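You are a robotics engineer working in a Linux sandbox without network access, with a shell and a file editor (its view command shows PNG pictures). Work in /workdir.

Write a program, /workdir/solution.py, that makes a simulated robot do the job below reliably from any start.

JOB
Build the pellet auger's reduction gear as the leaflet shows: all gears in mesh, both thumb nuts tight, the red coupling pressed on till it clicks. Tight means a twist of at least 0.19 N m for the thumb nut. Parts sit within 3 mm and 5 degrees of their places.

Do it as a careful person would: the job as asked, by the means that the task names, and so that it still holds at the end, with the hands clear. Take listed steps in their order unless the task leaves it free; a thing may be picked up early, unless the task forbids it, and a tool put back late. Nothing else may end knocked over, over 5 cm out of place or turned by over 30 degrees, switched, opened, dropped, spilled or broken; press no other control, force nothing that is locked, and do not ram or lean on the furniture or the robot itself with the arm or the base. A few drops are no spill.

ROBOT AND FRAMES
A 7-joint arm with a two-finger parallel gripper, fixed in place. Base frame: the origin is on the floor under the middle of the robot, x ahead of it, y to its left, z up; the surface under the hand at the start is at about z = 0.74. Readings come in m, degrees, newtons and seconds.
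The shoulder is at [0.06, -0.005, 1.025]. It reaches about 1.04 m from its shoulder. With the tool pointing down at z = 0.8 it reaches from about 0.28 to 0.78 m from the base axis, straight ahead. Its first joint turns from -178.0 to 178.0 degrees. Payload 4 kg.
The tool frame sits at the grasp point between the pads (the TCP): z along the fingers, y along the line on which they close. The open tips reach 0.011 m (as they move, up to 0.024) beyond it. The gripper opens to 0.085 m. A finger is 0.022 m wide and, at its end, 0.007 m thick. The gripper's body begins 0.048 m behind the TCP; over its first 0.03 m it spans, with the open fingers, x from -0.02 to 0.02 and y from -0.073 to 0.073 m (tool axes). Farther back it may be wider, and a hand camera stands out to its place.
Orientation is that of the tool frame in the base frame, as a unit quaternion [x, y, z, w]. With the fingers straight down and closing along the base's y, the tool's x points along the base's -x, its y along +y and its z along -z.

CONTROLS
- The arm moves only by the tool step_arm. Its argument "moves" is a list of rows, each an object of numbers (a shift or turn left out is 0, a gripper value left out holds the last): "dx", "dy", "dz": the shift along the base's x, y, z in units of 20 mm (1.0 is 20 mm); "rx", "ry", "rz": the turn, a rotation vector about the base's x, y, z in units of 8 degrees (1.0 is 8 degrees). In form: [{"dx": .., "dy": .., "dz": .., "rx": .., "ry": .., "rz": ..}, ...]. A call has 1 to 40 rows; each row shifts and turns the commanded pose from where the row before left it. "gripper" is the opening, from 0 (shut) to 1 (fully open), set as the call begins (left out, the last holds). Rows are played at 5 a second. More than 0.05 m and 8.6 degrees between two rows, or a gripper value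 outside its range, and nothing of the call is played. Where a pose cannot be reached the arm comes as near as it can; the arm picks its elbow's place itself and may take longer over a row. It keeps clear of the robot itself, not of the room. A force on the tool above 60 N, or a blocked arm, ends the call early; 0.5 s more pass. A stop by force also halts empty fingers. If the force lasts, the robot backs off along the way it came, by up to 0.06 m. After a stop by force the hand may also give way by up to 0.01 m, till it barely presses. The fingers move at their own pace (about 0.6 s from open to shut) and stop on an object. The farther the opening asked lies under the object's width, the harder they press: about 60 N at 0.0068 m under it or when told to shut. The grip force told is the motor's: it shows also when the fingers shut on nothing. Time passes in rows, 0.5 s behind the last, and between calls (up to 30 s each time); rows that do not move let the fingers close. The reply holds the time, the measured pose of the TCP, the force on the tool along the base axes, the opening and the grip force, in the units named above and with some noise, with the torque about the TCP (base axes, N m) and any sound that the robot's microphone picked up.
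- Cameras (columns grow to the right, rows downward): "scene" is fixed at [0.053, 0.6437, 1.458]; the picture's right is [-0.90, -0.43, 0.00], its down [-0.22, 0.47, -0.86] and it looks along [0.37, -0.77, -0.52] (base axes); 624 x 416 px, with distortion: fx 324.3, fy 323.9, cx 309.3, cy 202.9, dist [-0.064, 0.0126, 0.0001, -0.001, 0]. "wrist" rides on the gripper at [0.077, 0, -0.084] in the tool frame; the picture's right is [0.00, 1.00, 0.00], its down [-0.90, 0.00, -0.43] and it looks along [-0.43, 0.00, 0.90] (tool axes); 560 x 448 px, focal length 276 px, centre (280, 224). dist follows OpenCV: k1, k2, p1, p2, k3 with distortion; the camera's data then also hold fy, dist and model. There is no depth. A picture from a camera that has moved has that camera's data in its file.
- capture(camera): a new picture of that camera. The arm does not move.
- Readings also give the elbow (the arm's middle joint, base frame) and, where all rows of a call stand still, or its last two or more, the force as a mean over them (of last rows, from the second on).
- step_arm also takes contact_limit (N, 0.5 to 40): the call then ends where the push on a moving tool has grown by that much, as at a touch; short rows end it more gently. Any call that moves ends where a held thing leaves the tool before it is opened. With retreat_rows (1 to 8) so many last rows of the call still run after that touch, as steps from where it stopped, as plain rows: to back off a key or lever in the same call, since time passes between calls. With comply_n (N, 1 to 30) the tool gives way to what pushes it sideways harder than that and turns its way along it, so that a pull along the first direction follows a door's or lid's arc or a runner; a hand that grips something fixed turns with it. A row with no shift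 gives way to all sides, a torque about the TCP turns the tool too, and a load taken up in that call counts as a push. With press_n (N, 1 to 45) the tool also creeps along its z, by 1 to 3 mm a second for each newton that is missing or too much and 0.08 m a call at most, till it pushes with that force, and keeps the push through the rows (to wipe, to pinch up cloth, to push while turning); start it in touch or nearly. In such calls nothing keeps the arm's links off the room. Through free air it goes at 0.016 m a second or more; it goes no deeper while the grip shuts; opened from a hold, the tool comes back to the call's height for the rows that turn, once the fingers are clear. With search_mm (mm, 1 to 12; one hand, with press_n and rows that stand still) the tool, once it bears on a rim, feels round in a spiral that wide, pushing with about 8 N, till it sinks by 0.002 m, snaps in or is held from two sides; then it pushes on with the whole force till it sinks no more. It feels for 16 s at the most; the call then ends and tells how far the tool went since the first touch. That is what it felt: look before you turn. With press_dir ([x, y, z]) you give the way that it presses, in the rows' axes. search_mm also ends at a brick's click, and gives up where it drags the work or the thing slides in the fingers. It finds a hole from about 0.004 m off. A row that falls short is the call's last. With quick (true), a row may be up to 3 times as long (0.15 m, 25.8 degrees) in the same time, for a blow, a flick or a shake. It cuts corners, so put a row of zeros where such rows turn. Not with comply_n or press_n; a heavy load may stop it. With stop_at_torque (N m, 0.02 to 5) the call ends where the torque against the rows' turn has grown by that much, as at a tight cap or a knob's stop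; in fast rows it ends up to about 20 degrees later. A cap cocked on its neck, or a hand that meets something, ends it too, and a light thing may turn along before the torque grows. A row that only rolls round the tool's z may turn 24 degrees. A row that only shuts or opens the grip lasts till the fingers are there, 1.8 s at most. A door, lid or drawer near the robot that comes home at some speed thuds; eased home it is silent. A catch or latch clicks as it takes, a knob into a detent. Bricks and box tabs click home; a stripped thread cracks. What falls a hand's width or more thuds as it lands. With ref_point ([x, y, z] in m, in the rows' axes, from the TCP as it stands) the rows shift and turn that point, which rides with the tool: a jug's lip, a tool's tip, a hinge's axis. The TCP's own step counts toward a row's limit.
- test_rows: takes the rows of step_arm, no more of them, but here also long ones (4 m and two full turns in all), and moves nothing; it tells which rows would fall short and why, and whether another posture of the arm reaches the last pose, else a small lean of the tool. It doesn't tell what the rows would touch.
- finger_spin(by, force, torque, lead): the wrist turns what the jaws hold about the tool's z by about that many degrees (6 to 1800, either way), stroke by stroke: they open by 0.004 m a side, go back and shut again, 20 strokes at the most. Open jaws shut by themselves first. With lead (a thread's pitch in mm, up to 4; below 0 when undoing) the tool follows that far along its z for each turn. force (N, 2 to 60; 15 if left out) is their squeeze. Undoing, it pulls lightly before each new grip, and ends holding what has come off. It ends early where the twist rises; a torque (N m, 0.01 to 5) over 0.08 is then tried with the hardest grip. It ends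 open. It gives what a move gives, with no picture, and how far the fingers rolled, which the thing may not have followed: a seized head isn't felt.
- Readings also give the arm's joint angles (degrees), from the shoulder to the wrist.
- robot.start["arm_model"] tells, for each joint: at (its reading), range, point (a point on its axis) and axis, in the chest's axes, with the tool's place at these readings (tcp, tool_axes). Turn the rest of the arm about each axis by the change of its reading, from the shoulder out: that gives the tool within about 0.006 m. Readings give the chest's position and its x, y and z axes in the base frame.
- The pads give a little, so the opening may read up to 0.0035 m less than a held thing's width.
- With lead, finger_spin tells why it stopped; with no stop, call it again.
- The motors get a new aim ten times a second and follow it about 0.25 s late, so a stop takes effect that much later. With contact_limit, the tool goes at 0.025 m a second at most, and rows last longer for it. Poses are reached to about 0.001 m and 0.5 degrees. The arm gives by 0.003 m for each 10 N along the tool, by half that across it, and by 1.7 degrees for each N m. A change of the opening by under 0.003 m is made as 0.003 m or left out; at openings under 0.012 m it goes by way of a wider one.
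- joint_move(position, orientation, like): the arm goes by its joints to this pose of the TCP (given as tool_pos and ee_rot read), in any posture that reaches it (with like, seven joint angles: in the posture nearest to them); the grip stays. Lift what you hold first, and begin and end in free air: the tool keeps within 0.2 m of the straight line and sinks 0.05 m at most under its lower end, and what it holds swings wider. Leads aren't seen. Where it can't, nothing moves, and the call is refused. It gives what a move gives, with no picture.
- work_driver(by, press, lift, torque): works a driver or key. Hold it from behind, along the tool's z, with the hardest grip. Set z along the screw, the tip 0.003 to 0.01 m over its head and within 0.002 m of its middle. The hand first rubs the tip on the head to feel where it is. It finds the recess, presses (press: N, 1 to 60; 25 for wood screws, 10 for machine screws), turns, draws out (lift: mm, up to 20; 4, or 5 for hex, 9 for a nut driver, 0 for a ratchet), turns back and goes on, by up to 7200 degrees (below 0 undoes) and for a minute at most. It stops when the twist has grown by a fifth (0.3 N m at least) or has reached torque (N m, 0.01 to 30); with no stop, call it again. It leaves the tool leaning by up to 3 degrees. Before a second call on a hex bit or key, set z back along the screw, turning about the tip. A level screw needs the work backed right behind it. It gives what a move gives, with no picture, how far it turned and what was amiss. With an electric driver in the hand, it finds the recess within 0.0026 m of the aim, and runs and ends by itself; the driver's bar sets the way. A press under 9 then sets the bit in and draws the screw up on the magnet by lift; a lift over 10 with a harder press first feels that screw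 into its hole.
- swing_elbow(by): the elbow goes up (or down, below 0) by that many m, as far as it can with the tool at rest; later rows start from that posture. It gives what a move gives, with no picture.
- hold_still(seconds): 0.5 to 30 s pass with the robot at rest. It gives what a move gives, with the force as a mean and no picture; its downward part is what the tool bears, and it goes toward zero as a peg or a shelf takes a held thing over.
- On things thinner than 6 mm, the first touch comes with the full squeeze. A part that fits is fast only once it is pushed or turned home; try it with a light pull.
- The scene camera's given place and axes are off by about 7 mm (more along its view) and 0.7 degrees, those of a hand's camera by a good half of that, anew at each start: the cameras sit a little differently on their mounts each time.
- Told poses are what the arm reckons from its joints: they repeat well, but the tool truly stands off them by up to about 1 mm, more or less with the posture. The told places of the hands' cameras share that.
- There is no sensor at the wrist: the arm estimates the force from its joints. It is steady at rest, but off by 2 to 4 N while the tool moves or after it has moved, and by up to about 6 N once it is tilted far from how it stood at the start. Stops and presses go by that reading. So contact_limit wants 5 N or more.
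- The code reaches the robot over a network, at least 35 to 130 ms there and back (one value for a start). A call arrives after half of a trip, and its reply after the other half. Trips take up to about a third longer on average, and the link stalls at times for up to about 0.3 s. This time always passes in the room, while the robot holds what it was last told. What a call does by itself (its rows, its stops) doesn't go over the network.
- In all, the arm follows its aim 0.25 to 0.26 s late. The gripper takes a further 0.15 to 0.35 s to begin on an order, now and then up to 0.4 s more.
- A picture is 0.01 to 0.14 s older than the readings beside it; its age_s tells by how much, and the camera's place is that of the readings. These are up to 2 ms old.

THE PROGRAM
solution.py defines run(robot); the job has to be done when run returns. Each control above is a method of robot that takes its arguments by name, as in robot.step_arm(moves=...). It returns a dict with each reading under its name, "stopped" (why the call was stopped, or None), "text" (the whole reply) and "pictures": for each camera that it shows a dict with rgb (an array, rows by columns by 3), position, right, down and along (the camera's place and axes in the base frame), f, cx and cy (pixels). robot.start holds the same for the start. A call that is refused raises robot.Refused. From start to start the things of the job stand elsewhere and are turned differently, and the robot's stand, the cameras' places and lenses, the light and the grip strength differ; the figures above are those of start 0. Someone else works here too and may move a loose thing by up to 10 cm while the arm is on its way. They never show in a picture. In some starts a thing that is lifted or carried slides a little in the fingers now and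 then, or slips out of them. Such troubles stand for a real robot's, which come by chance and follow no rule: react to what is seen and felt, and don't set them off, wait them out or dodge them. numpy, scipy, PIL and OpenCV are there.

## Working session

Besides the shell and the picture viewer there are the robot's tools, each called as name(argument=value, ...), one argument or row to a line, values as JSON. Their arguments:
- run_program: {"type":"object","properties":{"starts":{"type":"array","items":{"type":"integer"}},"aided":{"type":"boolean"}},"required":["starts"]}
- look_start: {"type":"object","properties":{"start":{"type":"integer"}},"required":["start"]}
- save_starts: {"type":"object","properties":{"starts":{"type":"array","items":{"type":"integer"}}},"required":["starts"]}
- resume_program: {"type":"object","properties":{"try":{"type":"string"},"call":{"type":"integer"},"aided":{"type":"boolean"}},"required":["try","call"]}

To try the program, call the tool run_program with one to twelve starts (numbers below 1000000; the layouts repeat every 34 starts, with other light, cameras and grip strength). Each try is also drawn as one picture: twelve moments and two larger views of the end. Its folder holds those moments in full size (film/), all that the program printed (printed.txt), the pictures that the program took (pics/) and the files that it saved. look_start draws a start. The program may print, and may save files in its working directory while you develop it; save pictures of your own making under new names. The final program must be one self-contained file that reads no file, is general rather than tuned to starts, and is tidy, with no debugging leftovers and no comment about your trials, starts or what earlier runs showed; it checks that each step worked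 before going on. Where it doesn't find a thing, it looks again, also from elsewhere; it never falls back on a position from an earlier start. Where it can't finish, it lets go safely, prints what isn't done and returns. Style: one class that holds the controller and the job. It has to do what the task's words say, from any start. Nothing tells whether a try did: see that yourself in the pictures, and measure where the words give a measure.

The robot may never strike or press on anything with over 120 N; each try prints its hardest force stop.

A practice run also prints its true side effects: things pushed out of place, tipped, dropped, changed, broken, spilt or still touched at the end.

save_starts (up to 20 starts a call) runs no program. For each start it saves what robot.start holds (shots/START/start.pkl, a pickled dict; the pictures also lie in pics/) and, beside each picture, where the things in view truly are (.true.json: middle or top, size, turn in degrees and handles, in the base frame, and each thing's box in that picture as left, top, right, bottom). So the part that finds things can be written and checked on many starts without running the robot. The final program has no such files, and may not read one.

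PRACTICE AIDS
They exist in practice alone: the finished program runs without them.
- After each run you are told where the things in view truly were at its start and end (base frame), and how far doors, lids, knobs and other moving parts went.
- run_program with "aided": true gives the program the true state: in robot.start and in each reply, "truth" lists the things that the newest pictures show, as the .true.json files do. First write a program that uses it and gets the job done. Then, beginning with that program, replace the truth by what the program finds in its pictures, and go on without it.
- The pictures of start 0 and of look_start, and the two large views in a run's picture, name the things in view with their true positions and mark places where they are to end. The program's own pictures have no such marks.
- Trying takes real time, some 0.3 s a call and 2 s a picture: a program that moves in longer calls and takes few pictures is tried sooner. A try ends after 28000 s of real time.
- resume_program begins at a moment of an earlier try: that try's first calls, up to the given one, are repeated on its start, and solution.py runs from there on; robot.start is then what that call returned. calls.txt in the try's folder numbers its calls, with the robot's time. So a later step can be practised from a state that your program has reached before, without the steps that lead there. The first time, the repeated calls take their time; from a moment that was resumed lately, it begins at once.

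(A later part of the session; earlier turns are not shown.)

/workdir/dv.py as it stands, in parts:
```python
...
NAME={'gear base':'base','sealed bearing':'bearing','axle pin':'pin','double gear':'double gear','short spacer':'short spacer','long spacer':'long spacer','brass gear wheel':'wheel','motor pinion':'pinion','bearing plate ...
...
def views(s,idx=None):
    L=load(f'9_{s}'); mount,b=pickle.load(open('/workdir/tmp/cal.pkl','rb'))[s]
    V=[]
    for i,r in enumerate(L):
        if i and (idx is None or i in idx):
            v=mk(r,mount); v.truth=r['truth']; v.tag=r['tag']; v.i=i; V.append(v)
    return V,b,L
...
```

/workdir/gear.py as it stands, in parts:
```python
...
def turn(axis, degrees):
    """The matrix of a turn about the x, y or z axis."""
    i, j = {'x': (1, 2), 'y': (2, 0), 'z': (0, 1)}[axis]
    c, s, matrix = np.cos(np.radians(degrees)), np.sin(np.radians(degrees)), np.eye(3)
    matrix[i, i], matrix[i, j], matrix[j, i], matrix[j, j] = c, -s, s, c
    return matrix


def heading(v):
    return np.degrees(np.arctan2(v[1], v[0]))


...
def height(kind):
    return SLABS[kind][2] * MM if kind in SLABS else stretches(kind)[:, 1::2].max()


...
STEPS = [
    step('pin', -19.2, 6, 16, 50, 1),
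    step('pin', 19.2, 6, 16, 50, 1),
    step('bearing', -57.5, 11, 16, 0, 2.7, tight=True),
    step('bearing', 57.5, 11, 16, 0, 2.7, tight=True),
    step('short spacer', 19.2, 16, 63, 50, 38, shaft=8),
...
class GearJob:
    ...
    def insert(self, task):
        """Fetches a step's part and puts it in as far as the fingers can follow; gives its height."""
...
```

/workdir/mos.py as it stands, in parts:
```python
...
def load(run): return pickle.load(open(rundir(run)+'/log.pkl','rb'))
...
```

```bash
cd /workdir && cp -r src tmp/src_032 && cat > tmp/endck.py <<'EOF'
"""last true place of every part in the base's frame, over the views of an aided run"""
import sys,os,glob; sys.path.insert(0,'/workdir')
from dv import *
for d0 in sorted(glob.glob(f'/workdir/runs/{int(sys.argv[1]):03d}_start*')):
    f=open(d0+'/views.pkl','rb'); last={}; base=None
    while True:
        try: d=pickle.load(f)
        except Exception: break
        T=d['truth'] or []
        for t in T:
            if t['name']=='gear base': base=t
        b=d['state']['base']
        if not base or not b: continue
        R=turn('z',base['turn'] if 'turn' in base else heading(b.R[:,0])); 
        if R[:,0]@b.R[:,0]<0: R=R@turn('z',180)
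        o=np.r_[base['centre'][:2],.74]
        for k,s in enumerate(STEPS[:d['state']['done']+1]):
            want=np.array([s.x,0,s.seat+height(s.kind)*500])
            for t in T:
                if NAME.get(t['name'])==s.kind:
                    e=(np.array(t['centre'])-o)@R*1e3-want
                    if np.linalg.norm(e)<9: last[k]=(e,t['tilt'],d['state']['done'])
    print(os.path.basename(d0),'never seen',[k+1 for k in range(18) if k not in last],'off',[(k+1,np.round(e,1).tolist(),tl,dn) for k,(e,tl,dn) in last.items() if np.linalg.norm(e)>2 or min(tl,180-tl)>2.5])
EOF
OMP_NUM_THREADS=1 python3 tmp/endck.py 32; ls runs/032_start140; grep '!!' runs/032_start140/trace.txt
```

```text
032_start137 never seen [18] off []
032_start140 never seen [18] off []
032_start142 never seen [16, 17, 18] off []
032_start144 never seen [17, 18] off [(11, [-2.0, -0.8, -0.5], 0, 17)]
032_start145 never seen [16, 17, 18] off []
032_start146 never seen [16, 17, 18] off []
032_start148 never seen [16, 17, 18] off []
032_start149 never seen [18] off []
032_start164 never seen [16, 17, 18] off []
032_start166 never seen [16, 17, 18] off [(11, [-1.7, 1.1, -0.5], 0, 17)]
032_start167 never seen [18] off []
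032_start168 never seen [17, 18] off []
calls.txt
film
film.png
pics
printed.txt
solution.py
trace.txt
views.pkl
 361.9   !! the bearing is no longer where it was
 393.8   !! the bearing slipped from the fingers
 512.9   !! the wheel slipped from the fingers
 613.5   !! the short spacer slipped from the fingers
 770.4  !! the short spacer does not go in
```

View /workdir/runs/032_start140/film.png

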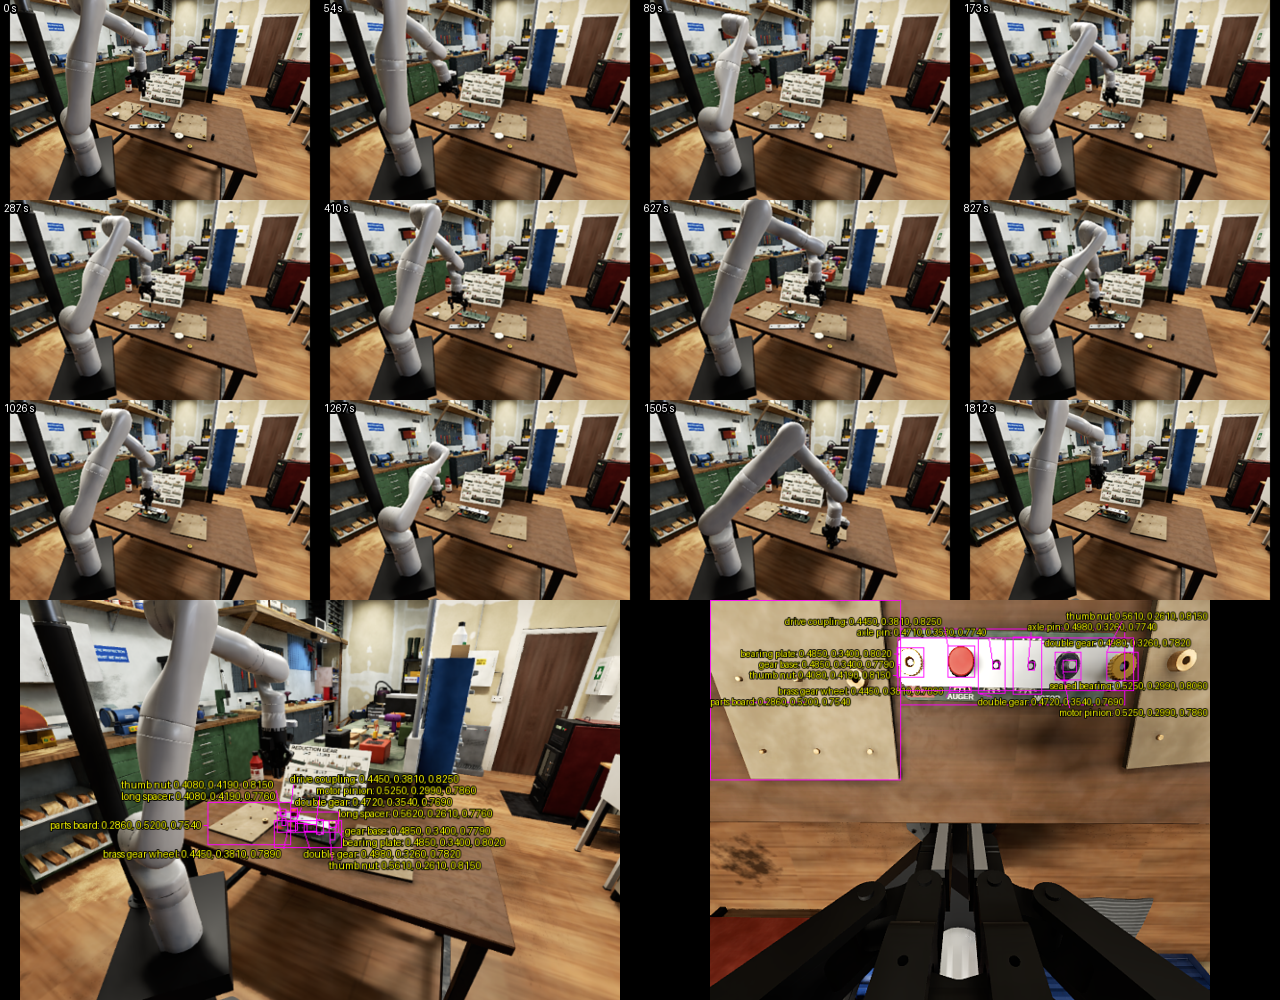

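```bash
cd /workdir && cat build.sh && wc -l src/*.py gear.py && ls runs | tail -15
```

```text
#!/bin/bash
# build.sh [dev N | final]
cd /workdir; cat src/shapes.py src/fit.py src/find.py src/plan.py src/job.py > gear.py
if [ "$1" = dev ]; then (echo "import os; os.environ['OMP_NUM_THREADS']=os.environ['OPENBLAS_NUM_THREADS']='1'"; cat gear.py src/trace.py $3; echo "DEV_STEPS=${2:-0}") > solution.py; fi
if [ "$1" = final ]; then cp gear.py solution.py; fi
   530 src/find.py
   219 src/fit.py
   785 src/job.py
   285 src/plan.py
   326 src/shapes.py
    96 src/trace.py
  2145 gear.py
  4386 total
030_start132
030_start133
031_start132
032_start137
032_start140
032_start142
032_start144
032_start145
032_start146
032_start148
032_start149
032_start164
032_start166
032_start167
032_start168
```

```bash
cd /workdir && cat src/shapes.py src/fit.py
```

```text
"""Builds the pellet auger's reduction gear with a wrist camera and a two-finger gripper."""
from collections import Counter
from contextlib import suppress
from functools import lru_cache, partial
from itertools import product
from operator import itemgetter
from types import SimpleNamespace as Record

import cv2
import numpy as np
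from scipy import ndimage
from scipy.spatial.transform import Rotation

MM = 0.001
UP = np.array([0.0, 0.0, 1.0])
TABLE = 0.740
CORNERS = np.array(list(product((-1, 1), repeat=3)))
FIRST = itemgetter(0)

# ------------------------------------------------------------------------------------------------
# Shapes. Sizes are in mm; z runs up from the underside of a thing as it sits when fitted.
# ------------------------------------------------------------------------------------------------

# Round things: a first point (r, z), then (r, z, material of the stretch that ends there).
PROFILES = {
    'bearing': [(5.2, 0), (7.6, 0, 'steel'), (10.5, 0, 'black'), (12.8, 0, 'steel'),
                (12.8, 8, 'steel'), (10.5, 8, 'steel'), (7.6, 8, 'black'), (5.2, 8, 'steel'),
                (5.2, 0, 'bore')],
    'pin': [(0, 0), (2.6, 0, 'steel'), (3.9, 1.5, 'steel'), (3.9, 55.5, 'steel'),
            (2.6, 57, 'steel'), (0, 57, 'steel')],
    'short spacer': [(4.3, 0), (7.4, 0, 'brass'), (7.4, 13, 'brass'), (4.3, 13, 'brass'),
                     (4.3, 0, 'bore')],
    'long spacer': [(4.5, 0), (8.8, 0, 'black'), (8.8, 41, 'black'), (4.5, 41, 'black'),
                    (4.5, 0, 'bore')],
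    'wheel': [(0, 0), (3.5, 0, 'steel'), (4.85, 1.5, 'steel'), (4.85, 9, 'steel'),
              (27, 9, 'brass'), (27, 19.5, 'brass'), (6.75, 19.5, 'brass'), (6.75, 44, 'steel'),
              (4.85, 44, 'steel'), (4.85, 75, 'steel'), (3.5, 76.5, 'steel'), (0, 76.5, 'steel')],
    'double gear': [(4.2, 0), (11.2, 0, 'nylon'), (11.2, 14.5, 'nylon'), (27, 14.5, 'nylon'),
                    (27, 25.5, 'nylon'), (7.2, 25.5, 'nylon'), (7.2, 27, 'nylon'),
                    (4.2, 27, 'nylon'), (4.2, 0, 'bore')],
    'pinion': [(0, 0), (3.5, 0, 'steel'), (4.85, 1.5, 'steel'), (4.85, 7.5, 'steel'),
               (7, 7.5, 'steel'), (7, 31, 'steel'), (11.2, 31, 'black'), (11.2, 45, 'black'),
               (4.85, 45, 'black'), (4.85, 68.5, 'steel'), (3.5, 70, 'steel'), (0, 70, 'steel')],
    'nut': [(4.3, 0), (7.4, 0, 'brass'), (7.4, 7, 'brass'), (12.4, 7, 'brass'),
            (12.4, 17, 'brass'), (4.3, 17, 'brass'), (4.3, 0, 'bore')],
    'coupling': [(0, 16), (5.2, 16, 'bore'), (5.2, 0, 'bore'), (12.4, 0, 'red'), (12.4, 15, 'red'),
                 (12.4, 20, 'black'), (12.4, 24, 'red'), (0, 24, 'red')],
    'stud': [(0, 0), (4, 0, 'steel'), (4, 63, 'steel'), (0, 63, 'steel')],
    'pin holder': [(4.3, 0), (11, 0, 'wood'), (11, 14, 'wood'), (4.3, 14, 'wood'),
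                   (4.3, 0, 'bore')],
    'shaft holder': [(5, 0), (12, 0, 'wood'), (12, 11, 'wood'), (5, 11, 'wood'), (5, 0, 'bore')],
    'peg': [(0, 0), (3.2, 0, 'wood'), (3.2, 10, 'wood'), (0, 10, 'wood')],
}
# Toothed rims, by the radius that stands for them in a profile: teeth, root and tip radius.
TEETH = {27: (27, 24.5, 29), 11.2: (11, 8.5, 13)}
# The rim of each gear whose teeth are fitted: its radius, and the heights of its two faces.
RIMS = {'wheel': (27, 9, 19.5), 'double gear': (27, 14.5, 25.5), 'pinion': (11.2, 31, 45)}
# Flat things: half length, half width, height, corner radius, material, holes as (x, r, z).
SLABS = {
    'base': (132, 40, 16, 9, 'green', [(x, r, z) for s in (-1, 1) for x, r, z in (
        (s * 57.5, 13.4, 16), (s * 19.2, 4.3, 16))]),
    'plate': (125, 23, 10, 7, 'steel', [(x, r, z) for s in (-1, 1) for x, r, z in (
        (s * 57.5, 13.3, 10), (s * 57.5, 7.3, 5), (s * 19.2, 4.3, 10), (s * 111, 4.75, 10))]),
    'label': (18, 9, 0.2, 1, 'red', []),
    'board': (115, 140, 12, 0, 'board', []),
    'sheet': (225, 165, 1, 0, 'print', []),
}


def unit(v):
    return v / (np.linalg.norm(v, axis=-1, keepdims=True) + 1e-12)


def turn(axis, degrees):
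    """The matrix of a turn about the x, y or z axis."""
    i, j = {'x': (1, 2), 'y': (2, 0), 'z': (0, 1)}[axis]
    c, s, matrix = np.cos(np.radians(degrees)), np.sin(np.radians(degrees)), np.eye(3)
    matrix[i, i], matrix[i, j], matrix[j, i], matrix[j, j] = c, -s, s, c
    return matrix


def heading(v):
    return np.degrees(np.arctan2(v[1], v[0]))


def angle(a, b):
    return np.degrees(np.arccos(np.clip(unit(a) @ unit(b), -1, 1)))


def thing(kind, place, axes=np.eye(3)):
    """A thing whose underside's middle is at place; the third of its axes is its own up."""
    return Record(kind=kind, p=np.array(place, float), R=np.array(axes, float))


def local(item, x, y, z):
    """The point of a thing at x, y, z mm in its own frame."""
    return item.p + item.R @ np.array([x, y, z]) * MM


@lru_cache(None)
def stretches(kind):
    """Rows r0, z0, r1, z1 (m) of a round thing's profile."""
    corners = np.array([point[:2] for point in PROFILES[kind]], float) * MM
    return np.hstack([corners[:-1], corners[1:]])


@lru_cache(None)
def height(kind):
    return SLABS[kind][2] * MM if kind in SLABS else stretches(kind)[:, 1::2].max()


@lru_cache(None)
def half_size(kind):
    """Half the sides (m) of the box round a thing."""
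    if kind in SLABS:
        return np.array([SLABS[kind][0] * MM, SLABS[kind][1] * MM, height(kind) / 2])
    radius = TEETH[RIMS[kind][0]][2] * MM if kind in RIMS else stretches(kind)[:, 0].max()
    return np.array([radius, radius, height(kind) / 2])


def middle(item):
    return item.p + item.R[:, 2] * height(item.kind) / 2


def enter_box(half, origins, rays):
    """The length at which rays enter a box round the origin, and the axis that they cross."""
    rays = np.where(abs(rays) < 1e-9, 1e-9, rays)
    a, b = (-half - origins) / rays, (half - origins) / rays
    near, far = np.minimum(a, b), np.maximum(a, b).min(1)
    length = near.max(1)
    return np.where((length < far) & (length > 0), length, np.inf), near.argmax(1)


def cast(kind, eye, rays):
    """Where rays, in a thing's own frame, first meet it: their length, the stretch, its normal."""
    if kind in SLABS:
        length, axis = enter_box(half_size(kind), eye - UP * height(kind) / 2, rays)
        return length, 0 * axis, -np.eye(3)[axis] * np.sign(rays)
    r0, z0, r1, z1 = stretches(kind).T[:, :, None]
    (ox, oy, oz), (dx, dy, dz) = eye, rays.T
    a, b, c = dx * dx + dy * dy + 1e-12, ox * dx + oy * dy, ox * ox + oy * oy
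    taper = (r1 - r0) / np.where(z0 == z1, np.inf, z1 - z0)
    start, growth = r0 + taper * (oz - z0), taper * dz
    with np.errstate(invalid='ignore', divide='ignore'):
        flat = (z0 - oz) / dz
        rr = c + flat * (2 * b + a * flat)
        on_face = (z0 == z1) & (rr >= np.minimum(r0, r1) ** 2) & (rr <= np.maximum(r0, r1) ** 2)
        a, b, c = a - growth * growth, b - start * growth, c - start * start
        wall = (-b - np.sign(z1 - z0) * np.sqrt(b * b - a * c)) / a
        z = oz + wall * dz
        on_wall = (z0 != z1) & (z >= np.minimum(z0, z1)) & (z <= np.maximum(z0, z1))
    lengths = np.where(on_face, flat, np.where(on_wall, wall, np.inf))
    lengths[lengths <= 0] = np.inf
    length, stretch = lengths.min(0), lengths.argmin(0)
    outward = unit((eye + rays * np.minimum(length, 9)[:, None]) * [1, 1, 0])
    return length, stretch, unit(outward * (z1 - z0)[stretch] + UP * (r0 - r1)[stretch])


def circle(r, z, step, x=0.0):
    around = np.linspace(0, 2 * np.pi, max(8, int(2 * np.pi * r / step)), endpoint=False)
    c, s, zero = np.cos(around), np.sin(around), 0 * around
    return np.c_[x + r * c, r * s, z + zero, -s, c, zero]


def line(a, b, step):
    a, b = np.array(a, float), np.array(b, float)
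    count = max(1, int(round(np.linalg.norm(b - a) / step)))
    share = (np.arange(count)[:, None] + 0.5) / count
    return np.c_[a + share * (b - a), np.tile(unit(b - a), (count, 1))]


@lru_cache(None)
def creases(kind, step):
    """Points and directions (rows of six, m) along the edges that are fixed on a thing."""
    if kind in SLABS:
        x, y, z, corner, _, holes = SLABS[kind]
        rows = [line((corner - x, side, z), (x - corner, side, z), 2 * step) for side in (-y, y)]
        rows += [line((end, corner - y, z), (end, y - corner, z), 2 * step) for end in (-x, x)]
        rows += [circle(r, level, step, place) for place, r, level in holes]
    else:
        corners = sorted({point[:2] for point in PROFILES[kind] if point[0] > 0})
        rows = [circle(r, z, step) for r, z in corners if r not in TEETH]
    return np.vstack(rows) * [MM, MM, MM, 1, 1, 1]


@lru_cache(None)
def flanks(kind, z):
    """Rows like creases along the flanks of a gear's teeth, on its face at height z."""
    count, root, tip = TEETH[RIMS[kind][0]]
    tooth = np.vstack([line((root + 0.4, side * 2.0, z), (tip - 0.4, side * 0.7, z), 1.8)
                       for side in (-1, 1)]).reshape(-1, 3)
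    rows = np.vstack([tooth @ turn('z', 360 * k / count).T for k in range(count)])
    return rows.reshape(-1, 6) * [MM, MM, MM, 1, 1, 1]


def outline(kind, eye, step, teeth=True):
    """The edges of a thing that an eye (in the thing's frame) sees, as rows like creases."""
    rows = [creases(kind, step)]
    if kind in SLABS:
        return rows[0]
    away, distance = np.hypot(*eye[:2]), np.linalg.norm(eye)
    for r, z0, r1, z1 in stretches(kind):
        if z1 > z0 and r1 == r and away > 2 * r:
            r += MM * (round(r / MM, 2) in TEETH)
            for around in np.arctan2(eye[1], eye[0]) + np.arccos(r / away) * np.array([-1, 1]):
                x, y = r * np.cos(around), r * np.sin(around)
                rows.append(line((x, y, z0), (x, y, z1), step * MM * distance / away))
    if teeth and kind in RIMS:
        rows.append(flanks(kind, RIMS[kind][1 + int(eye[2] > RIMS[kind][1] * MM)]))
    rows = np.vstack(rows)
    return rows[cast(kind, eye, rows[:, :3] - eye)[0] > 1 - 0.6 * MM / distance]


def pieces_of(item):
    """A thing, and for the base its label and two studs as well."""
    fixed = (('label', -110, -27.5), ('stud', -111, 0), ('stud', 111, 0)) * (item.kind == 'base')
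    return [item] + [thing(kind, local(item, x, y, 16), item.R) for kind, x, y in fixed]


def hidden(points, eye, items):
    """Which points have one of the things between them and the eye."""
    out = np.zeros(len(points), bool)
    for item in items:
        length = cast(item.kind, (eye - item.p) @ item.R, (points - eye) @ item.R)[0]
        out |= length < 1 - MM / np.linalg.norm(points - eye, axis=1)
    return out


def box_skin(low, high, step):
    """Points on the faces of a box."""
    grid = np.stack(np.meshgrid(*[np.linspace(a, b, int(np.ceil((b - a) / step)) + 1)
                                  for a, b in zip(low, high)]), -1).reshape(-1, 3)
    return grid[((grid == low) | (grid == high)).any(1)]


@lru_cache(None)
def skin(kind):
    """Points all over a thing, in its own frame; a toothed rim counts as full."""
    if kind in SLABS:
        return box_skin(half_size(kind) * [-1, -1, 0], half_size(kind) * [1, 1, 2], 2 * MM)
    corners = [(TEETH[r][2] if r in TEETH else r, z) for r, z, *_ in PROFILES[kind]]
    rings = [np.linspace(a, b, int(np.hypot(*np.subtract(a, b)) / 2) + 2)
             for a, b in zip(corners, corners[1:])]
    return np.vstack([circle(r, z, 2)[:, :3] for r, z in np.vstack(rings)]) * MM


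def spread(item, points):
    """Points of a thing's or the tool's own frame, in the frame that it stands in."""
    return item.p + points @ item.R.T


def patch(centre, half, step, leaflet=None):
    """A square piece of the ground plan in cells, rows along y.

    free tells where things may stand: not on the robot's stand, nor in or behind the leaflet.
    top is the height of the table and the leaflet.
    """
    corner, cells = np.array(centre[:2]) - half, int(2 * half / step) + 1
    places = (corner + np.indices((cells, cells)).T * step).astype('f4')
    free, top = np.linalg.norm(places, axis=2) > 0.22, np.full((cells, cells), TABLE, 'f4')
    if leaflet:
        along, back = np.moveaxis((places - leaflet.p[:2]) @ leaflet.R[:2, :2], 2, 0)
        aside = abs(along) - leaflet.length / 2
        free &= (back < -0.004) | (aside > 0.01 + back / 2)
        top += (aside < 0.012) * np.clip((back + 0.008) * 1.7, 0, 0.275)
    return Record(corner=corner, step=step, cells=cells, free=free, top=top)


def cell(area, points):
    """The rows and columns of an area's cells that points lie over."""
    index = np.clip((points[..., :2] - area.corner) / area.step + 0.5, 0, area.cells - 1).astype(int)
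    return index[..., 1], index[..., 0]


def cover(values, area, points, value):
    """Sets the cells of an area that lie among some points to a value."""
    corners = ((points[:, :2] - area.corner) / area.step).round().astype('i4')
    return cv2.fillConvexPoly(values, cv2.convexHull(corners), value)


def relief(area, items, margin):
    """An area with things standing on it.

    top holds their heights, spread sideways by a margin; floor those of the table and boards.
    """
    top, floor = area.top.copy(), np.full_like(area.top, TABLE)
    for piece in [piece for item in items for piece in pieces_of(item)]:
        points = spread(piece, skin(piece.kind))
        np.maximum.at(top, cell(area, points), points[:, 2].astype('f4'))
        if piece.kind == 'board':
            cover(floor, area, spread(piece, CORNERS * (half_size('board') - 0.003)),
                  piece.p[2] + height('board'))
    wide = 2 * round(margin / area.step) + 1
    return Record(**{**vars(area), 'top': cv2.dilate(top, np.ones((wide, wide))), 'floor': floor})


def clash(ground, points):
    """How far points would have to rise to be clear of a relief; below 0 if they are."""
    return float((ground.top[cell(ground, points)] - points[:, 2]).max())


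def hull(area, items, leaflet, margin):
    """The cells of an area that lie among things and the leaflet's foot, or within a margin."""
    points = [spread(item, CORNERS * half_size(item.kind)) for item in items]
    if leaflet:
        points.append(spread(leaflet, CORNERS * [leaflet.length / 2, 0, 0]))
    outside = cover(np.ones(area.free.shape, 'u1'), area, np.vstack(points), 0)
    return cv2.distanceTransform(outside, cv2.DIST_L2, 5) <= margin / area.step


def finger_reach(opening):
    """How far the finger tips stand beyond the tool's centre point."""
    return np.sqrt(0.0575 ** 2 - (opening / 2 - 0.0057) ** 2) - 0.033


def hand_boxes(opening):
    """The hand as boxes in the tool frame: rows of the lowest, then the highest corner."""
    y, z = opening / 2 / MM, finger_reach(opening) / MM
    finger = [(11, y, y + 7, z - 40, z), (8.5, y + 7, y + 13, z - 50, z - 9),
              (13.5, y + 5, y + 32, z - 60, z - 45), (19.5, y / 2, y + 12, -66, z - 47),
              (14, 20, 58 + y * 0.36, -80, z - 55)]
    rows = [(-x, min(s * y0, s * y1), z0, x, max(s * y0, s * y1), z1)
            for x, y0, y1, z0, z1 in finger for s in (-1, 1)]
    rows += [(-38, -45, -150, 38, 45, -62), (30, -46, -125, 98, 46, -74),
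             (-47, -47, -330, 47, 47, -150)]
    return np.array(rows) * MM


# ------------------------------------------------------------------------------------------------
# Pictures, and the fit of a shape's edges to them
# ------------------------------------------------------------------------------------------------

ROWS = 380
EDGE = 0.035
MOUNT_SLACK = np.array([0.004] * 3 + [0.008] * 3)
FLAT = np.array([0.01, 0.01, 1e-5, 1e-5, 1e-5, 0.1])
LEVEL = np.array([0.004, 0.004, 0.004, 1e-5, 1e-5, 0.1])
FREE = np.array([0.004, 0.004, 0.004, 0.2, 0.2, 0.1])


def make_view(picture, tool, opening, mount):
    """A wrist picture, taken with the tool at that pose, made ready for measuring."""
    left, _, right = np.linalg.svd(np.c_[picture['right'], picture['down'], picture['along']])
    view = Record(rgb=picture['rgb'][:ROWS], f=picture['f'], cx=picture['cx'], cy=picture['cy'],
                  told=(np.array(picture['position'], float), left @ right), tool=tool)
    place_view(view, mount)
    view.image = np.sqrt(view.rgb.astype('f4') / 255 + 0.02)
    v, u = np.mgrid[ROWS - 140:ROWS:2, 0:view.rgb.shape[1]:2] + 0.5
    rays, eye = rays_at(view, u.ravel(), v.ravel()) @ tool.R, (view.eye - tool.p) @ tool.R
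    depth = np.min([enter_box((box[3:] - box[:3]) / 2, eye - (box[3:] + box[:3]) / 2, rays)[0]
                    for box in hand_boxes(opening)[:-3]], axis=0)
    depth = cv2.erode(np.minimum(depth, 9).reshape(u.shape).astype('f4'), np.ones((3, 3)))
    view.hand = np.zeros(view.rgb.shape[:2], 'f2')
    view.hand[2:, 2:-2] = 9
    view.hand[-140:-2, 2:-2] = depth.repeat(2, 0).repeat(2, 1)[:-2, 2:-2]
    view.hand[-2:] = 0
    return view


def place_view(view, mount):
    """Corrects the told place of the camera by how it sits on its mount: a shift, then a turn."""
    eye, axes = view.told
    view.eye = eye + axes @ mount[:3]
    view.axes = axes @ Rotation.from_rotvec(mount[3:]).as_matrix()


def rays_at(view, u, v):
    return np.c_[(u - view.cx) / view.f, (v - view.cy) / view.f, np.ones(np.size(u))] @ view.axes.T


def project(view, points):
    """Pixel columns and rows of points, and their depth."""
    x, y, z = np.moveaxis((points - view.eye) @ view.axes, -1, 0)
    z = np.maximum(z, 1e-3)
    return view.cx + view.f * x / z, view.cy + view.f * y / z, z


def pixel(view, u, v):
    """The flat index of the nearest pixel; what lies outside falls on the picture's border."""
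    rows, columns = view.hand.shape
    return (np.clip(v + 0.5, 0, rows - 1).astype(int) * columns
            + np.clip(u + 0.5, 0, columns - 1).astype(int))


def in_sight(view, points):
    u, v, z = project(view, points)
    return view.hand.flat[pixel(view, u, v)] > z


def sample(image, u, v):
    return cv2.remap(image, np.atleast_2d(u).astype('f4'), np.atleast_2d(v).astype('f4'),
                     cv2.INTER_LINEAR, borderMode=cv2.BORDER_REPLICATE)


def edge_offsets(view, item, others, reach):
    """How far the picture's edges lie from a thing's, looked for within reach pixels.

    Gives the edge points, the pixels that each gains across its edge per m of shift, the
    offsets and how distinct each edge is (0 to 1).
    """
    eye = (view.eye - item.p) @ item.R
    step = float(np.clip(round(2.2 * np.linalg.norm(eye) / view.f / MM * 2) / 2, 1, 4))
    rows = outline(item.kind, eye, step)
    points, along = item.p + rows[:, :3] @ item.R.T, rows[:, 3:] @ item.R.T
    seen = in_sight(view, points) & ~hidden(points, view.eye, others)
    points, along = points[seen], along[seen]
    u, v, z = project(view, points)
    if not len(points):
        return points, points, u, u
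    right, down, ahead = view.axes.T
    du = (view.f * right - (u - view.cx)[:, None] * ahead) / z[:, None]
    dv = (view.f * down - (v - view.cy)[:, None] * ahead) / z[:, None]
    nu, nv = unit(np.c_[-(dv * along).sum(1), (du * along).sum(1)]).T[:, :, None]
    s = np.arange(-np.ceil(reach) - 1, np.ceil(reach) + 1.1, 0.5)
    strip = sum(sample(view.image, u[:, None] + nu * s + side * nv, v[:, None] + nv * s - side * nu)
                for side in (-0.7, 0.7)) / 2
    slope = np.linalg.norm(strip[:, 2:] - strip[:, :-2], axis=2)
    s, inner = s[2:-2], slope[:, 1:-1]
    sharp = ((inner >= slope[:, :-2]) & (inner > slope[:, 2:])) / (1 + EDGE ** 2 / (inner ** 2 + 1e-9))
    best = (sharp * inner ** 0.3 * np.exp(-(s / reach) ** 2)).argmax(1)
    k = np.arange(len(best))
    a, b, c = slope[k, best], slope[k, best + 1], slope[k, best + 2]
    offset = s[best] + np.clip(0.25 * (a - c) / np.minimum(a - 2 * b + c, -1e-6), -0.3, 0.3)
    return points, nu * du + nv * dv, offset, sharp[k, best]


def set_teeth(item, views):
    """Spins a gear about its axis so that its teeth lie where the pictures show them."""
    radius, *faces = RIMS[item.kind]
    count, root, _ = TEETH[radius]
    wave = 0
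    for view in views:
        z = faces[int((view.eye - item.p) @ item.R[:, 2] > faces[0] * MM)]
        ring = circle(radius, z, 0.7)[:, :3] * MM
        rings = [item.p + (ring * [r / radius, r / radius, 1]) @ item.R.T for r in (radius, root - 1.2)]
        tooth, face = (sample(view.image, *project(view, points)[:2])[0] for points in rings)
        gap = np.linalg.norm(tooth - face, axis=1)
        wave -= (in_sight(view, rings[0]) * (gap - gap.mean())
                 * np.exp(1j * count * np.arctan2(ring[:, 1], ring[:, 0]))).sum()
    item.R = item.R @ turn('z', np.degrees(np.angle(wave)) / count)


def refine(item, views, slack, others=(), reaches=(4, 3, 2, 1.5, 1), frame=np.eye(3), mount=None):
    """Moves a thing till its edges lie on the pictures' edges.

    slack is how far it may be off: three shifts (m) and three turns (rad) along frame's axes.
    If the camera's mount is given, that is fitted too. Sets match, the share of edges found.
    """
    item.match = 0.0
    if not views:
        return item
    count = 6 if mount is None else 12
    stiffness = np.diag(1 / np.r_[slack, MOUNT_SLACK][:count] ** 2)
    moved = np.zeros(count) if mount is None else np.r_[np.zeros(6), mount]
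    for reach in reaches:
        if item.kind in RIMS:
            set_teeth(item, views)
        pivot = middle(item)
        pieces = pieces_of(item)
        rows, offsets, weights = [], [], []
        for view, piece in product(views, pieces):
            blockers = [other for other in [*pieces[2:], *others] if other is not piece]
            points, gain, offset, weight = edge_offsets(view, piece, blockers, reach)
            rows.append(np.c_[gain @ frame, np.cross(points - pivot, gain) @ frame, -gain @ view.axes,
                              -np.cross(points - view.eye, gain) @ view.axes][:, :count])
            offsets.append(offset)
            weights.append(weight)
        rows, offsets, weights = np.vstack(rows), np.hstack(offsets), np.hstack(weights)
        step, scale = np.zeros(count), max(0.5, reach / 2.5)
        for _ in range(4):
            w = weights / (1 + ((offsets - rows @ step) / scale) ** 2) / (2 * scale) ** 2
            normal = rows.T @ (rows * w[:, None]) + stiffness
            step = np.linalg.solve(normal, rows.T @ (w * offsets) - stiffness @ moved)
        moved += step
        spin = Rotation.from_rotvec(frame @ step[3:6]).as_matrix()
        item.p, item.R = pivot + frame @ step[:3] + spin @ (item.p - pivot), spin @ item.R
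        if mount is not None:
            mount[:] = moved[6:]
            for view in views:
                place_view(view, mount)
    item.match = float(weights @ np.exp(-((offsets - rows @ step) / 0.8) ** 2) / (len(weights) + 10))
    return item


def hand_view(view):
    """A view in the frame of the tool, with a map of the edges that run across the picture."""
    gx, gy = ((cv2.Sobel(view.image, -1, dx, 1 - dx, scale=1 / 8) ** 2).sum(2) for dx in (1, 0))
    ridges = np.sqrt(gy / (gx + gy + (0.6 * EDGE) ** 2)) * (gx + gy) ** 0.2
    ridges = cv2.GaussianBlur(ridges, (0, 0), 0.8) - cv2.GaussianBlur(ridges, (0, 0), 2.5)
    return Record(**{**vars(view), 'eye': (view.eye - view.tool.p) @ view.tool.R,
                     'axes': view.tool.R.T @ view.axes, 'ridges': ridges})


def imprint(held, view, holders):
    """How a part looks that has just been gripped: points in its own frame, and the edges there.

    Where a holder still covers it, it is first painted in.
    """
    part = carried(view.tool, held)
    v, u = np.indices(view.hand.shape).reshape(2, -1)
    rays = rays_at(view, u, v)
    near = np.flatnonzero(np.linalg.norm(np.cross(unit(rays), middle(part) - view.eye), axis=1)
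                          < np.linalg.norm(half_size(part.kind)))
    depth = np.full(view.hand.shape, 9, 'f4')
    depth.flat[near] = np.minimum(cast(part.kind, (view.eye - part.p) @ part.R, rays[near] @ part.R)[0], 9)
    on = np.flatnonzero(depth < view.hand)
    covered = hidden(view.eye + rays[on] * depth.flat[on][:, None] - UP * 0.003, view.eye, holders)
    if covered.any() and not covered.all():
        view.image[v[on[covered]], u[on[covered]]] = np.median(view.image[v[on], u[on]][~covered], axis=0)
    depth = cv2.erode(depth, np.ones((5, 1))).ravel()
    on = np.flatnonzero(depth < view.hand.ravel())
    on = on[::len(on) // 6000 * 2 + 1]
    return (view.eye + rays[on] * depth[on, None] - part.p) @ part.R, hand_view(view).ridges.flat[on]


def slides(held, tool):
    """The poses to which a held part may have slid, each with how unlikely that is.

    Pictures hardly tell a shift along the line of sight, so the likeliest move is favoured:
    down under its weight. A shift to the side, a swing or a rise has to show better than that.
    """
    frame = turn('y', heading(-tool.R[2, [2, 0]]))
    pads = UP * (finger_reach(held.width) - 0.006)
    arm = bulk(held) - pads
    swings = [swing for swing in (-25, -18, -12, -7, -3, 3, 7, 12, 18, 25)
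              if (turn('y', swing) @ arm - arm) @ frame[:, 2] > 0.00007 * abs(swing)]
    moves = [(0.06 + 0.004 * sunk, 0, sunk, 0) for sunk in np.arange(2.5, 20, 0.5)]
    moves += [(0.18 + 0.015 * risen, 0, -risen, 0) for risen in np.arange(2.5, 8.5, 0.5)]
    moves += [(0.12 + 0.015 * aside, aside * way, 0, 0) for aside in np.arange(2, 8.5, 0.5) for way in (-1, 1)]
    moves += [(0.18 + 0.004 * (sunk + abs(swing)), 0, sunk, swing) for sunk in range(16) for swing in swings]
    for doubt, aside, sunk, swing in moves:
        spin = turn('y', swing)
        place = pads + spin @ (held.p - pads) + frame @ [aside, 0, sunk] * MM
        yield doubt, Record(**{**vars(held), 'p': place, 'R': spin @ held.R})


def fit_held(held, views):
    """A held part as views compared with its imprint show it; the same one if it hasn't slid."""
    views, (points, ridges), tries = [hand_view(view) for view in views], held.imprint, []
    for doubt, item in [(0, held), *slides(held, views[0].tool)]:
        places = spread(item, points)
        seen = [sample(view.ridges, *project(view, places)[:2])[0] * in_sight(view, places) for view in views]
        item.match = float(np.mean(unit(np.array(seen)) @ unit(ridges)))
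        tries.append((item.match - doubt, item))
    return max(tries, key=FIRST)[1]
```

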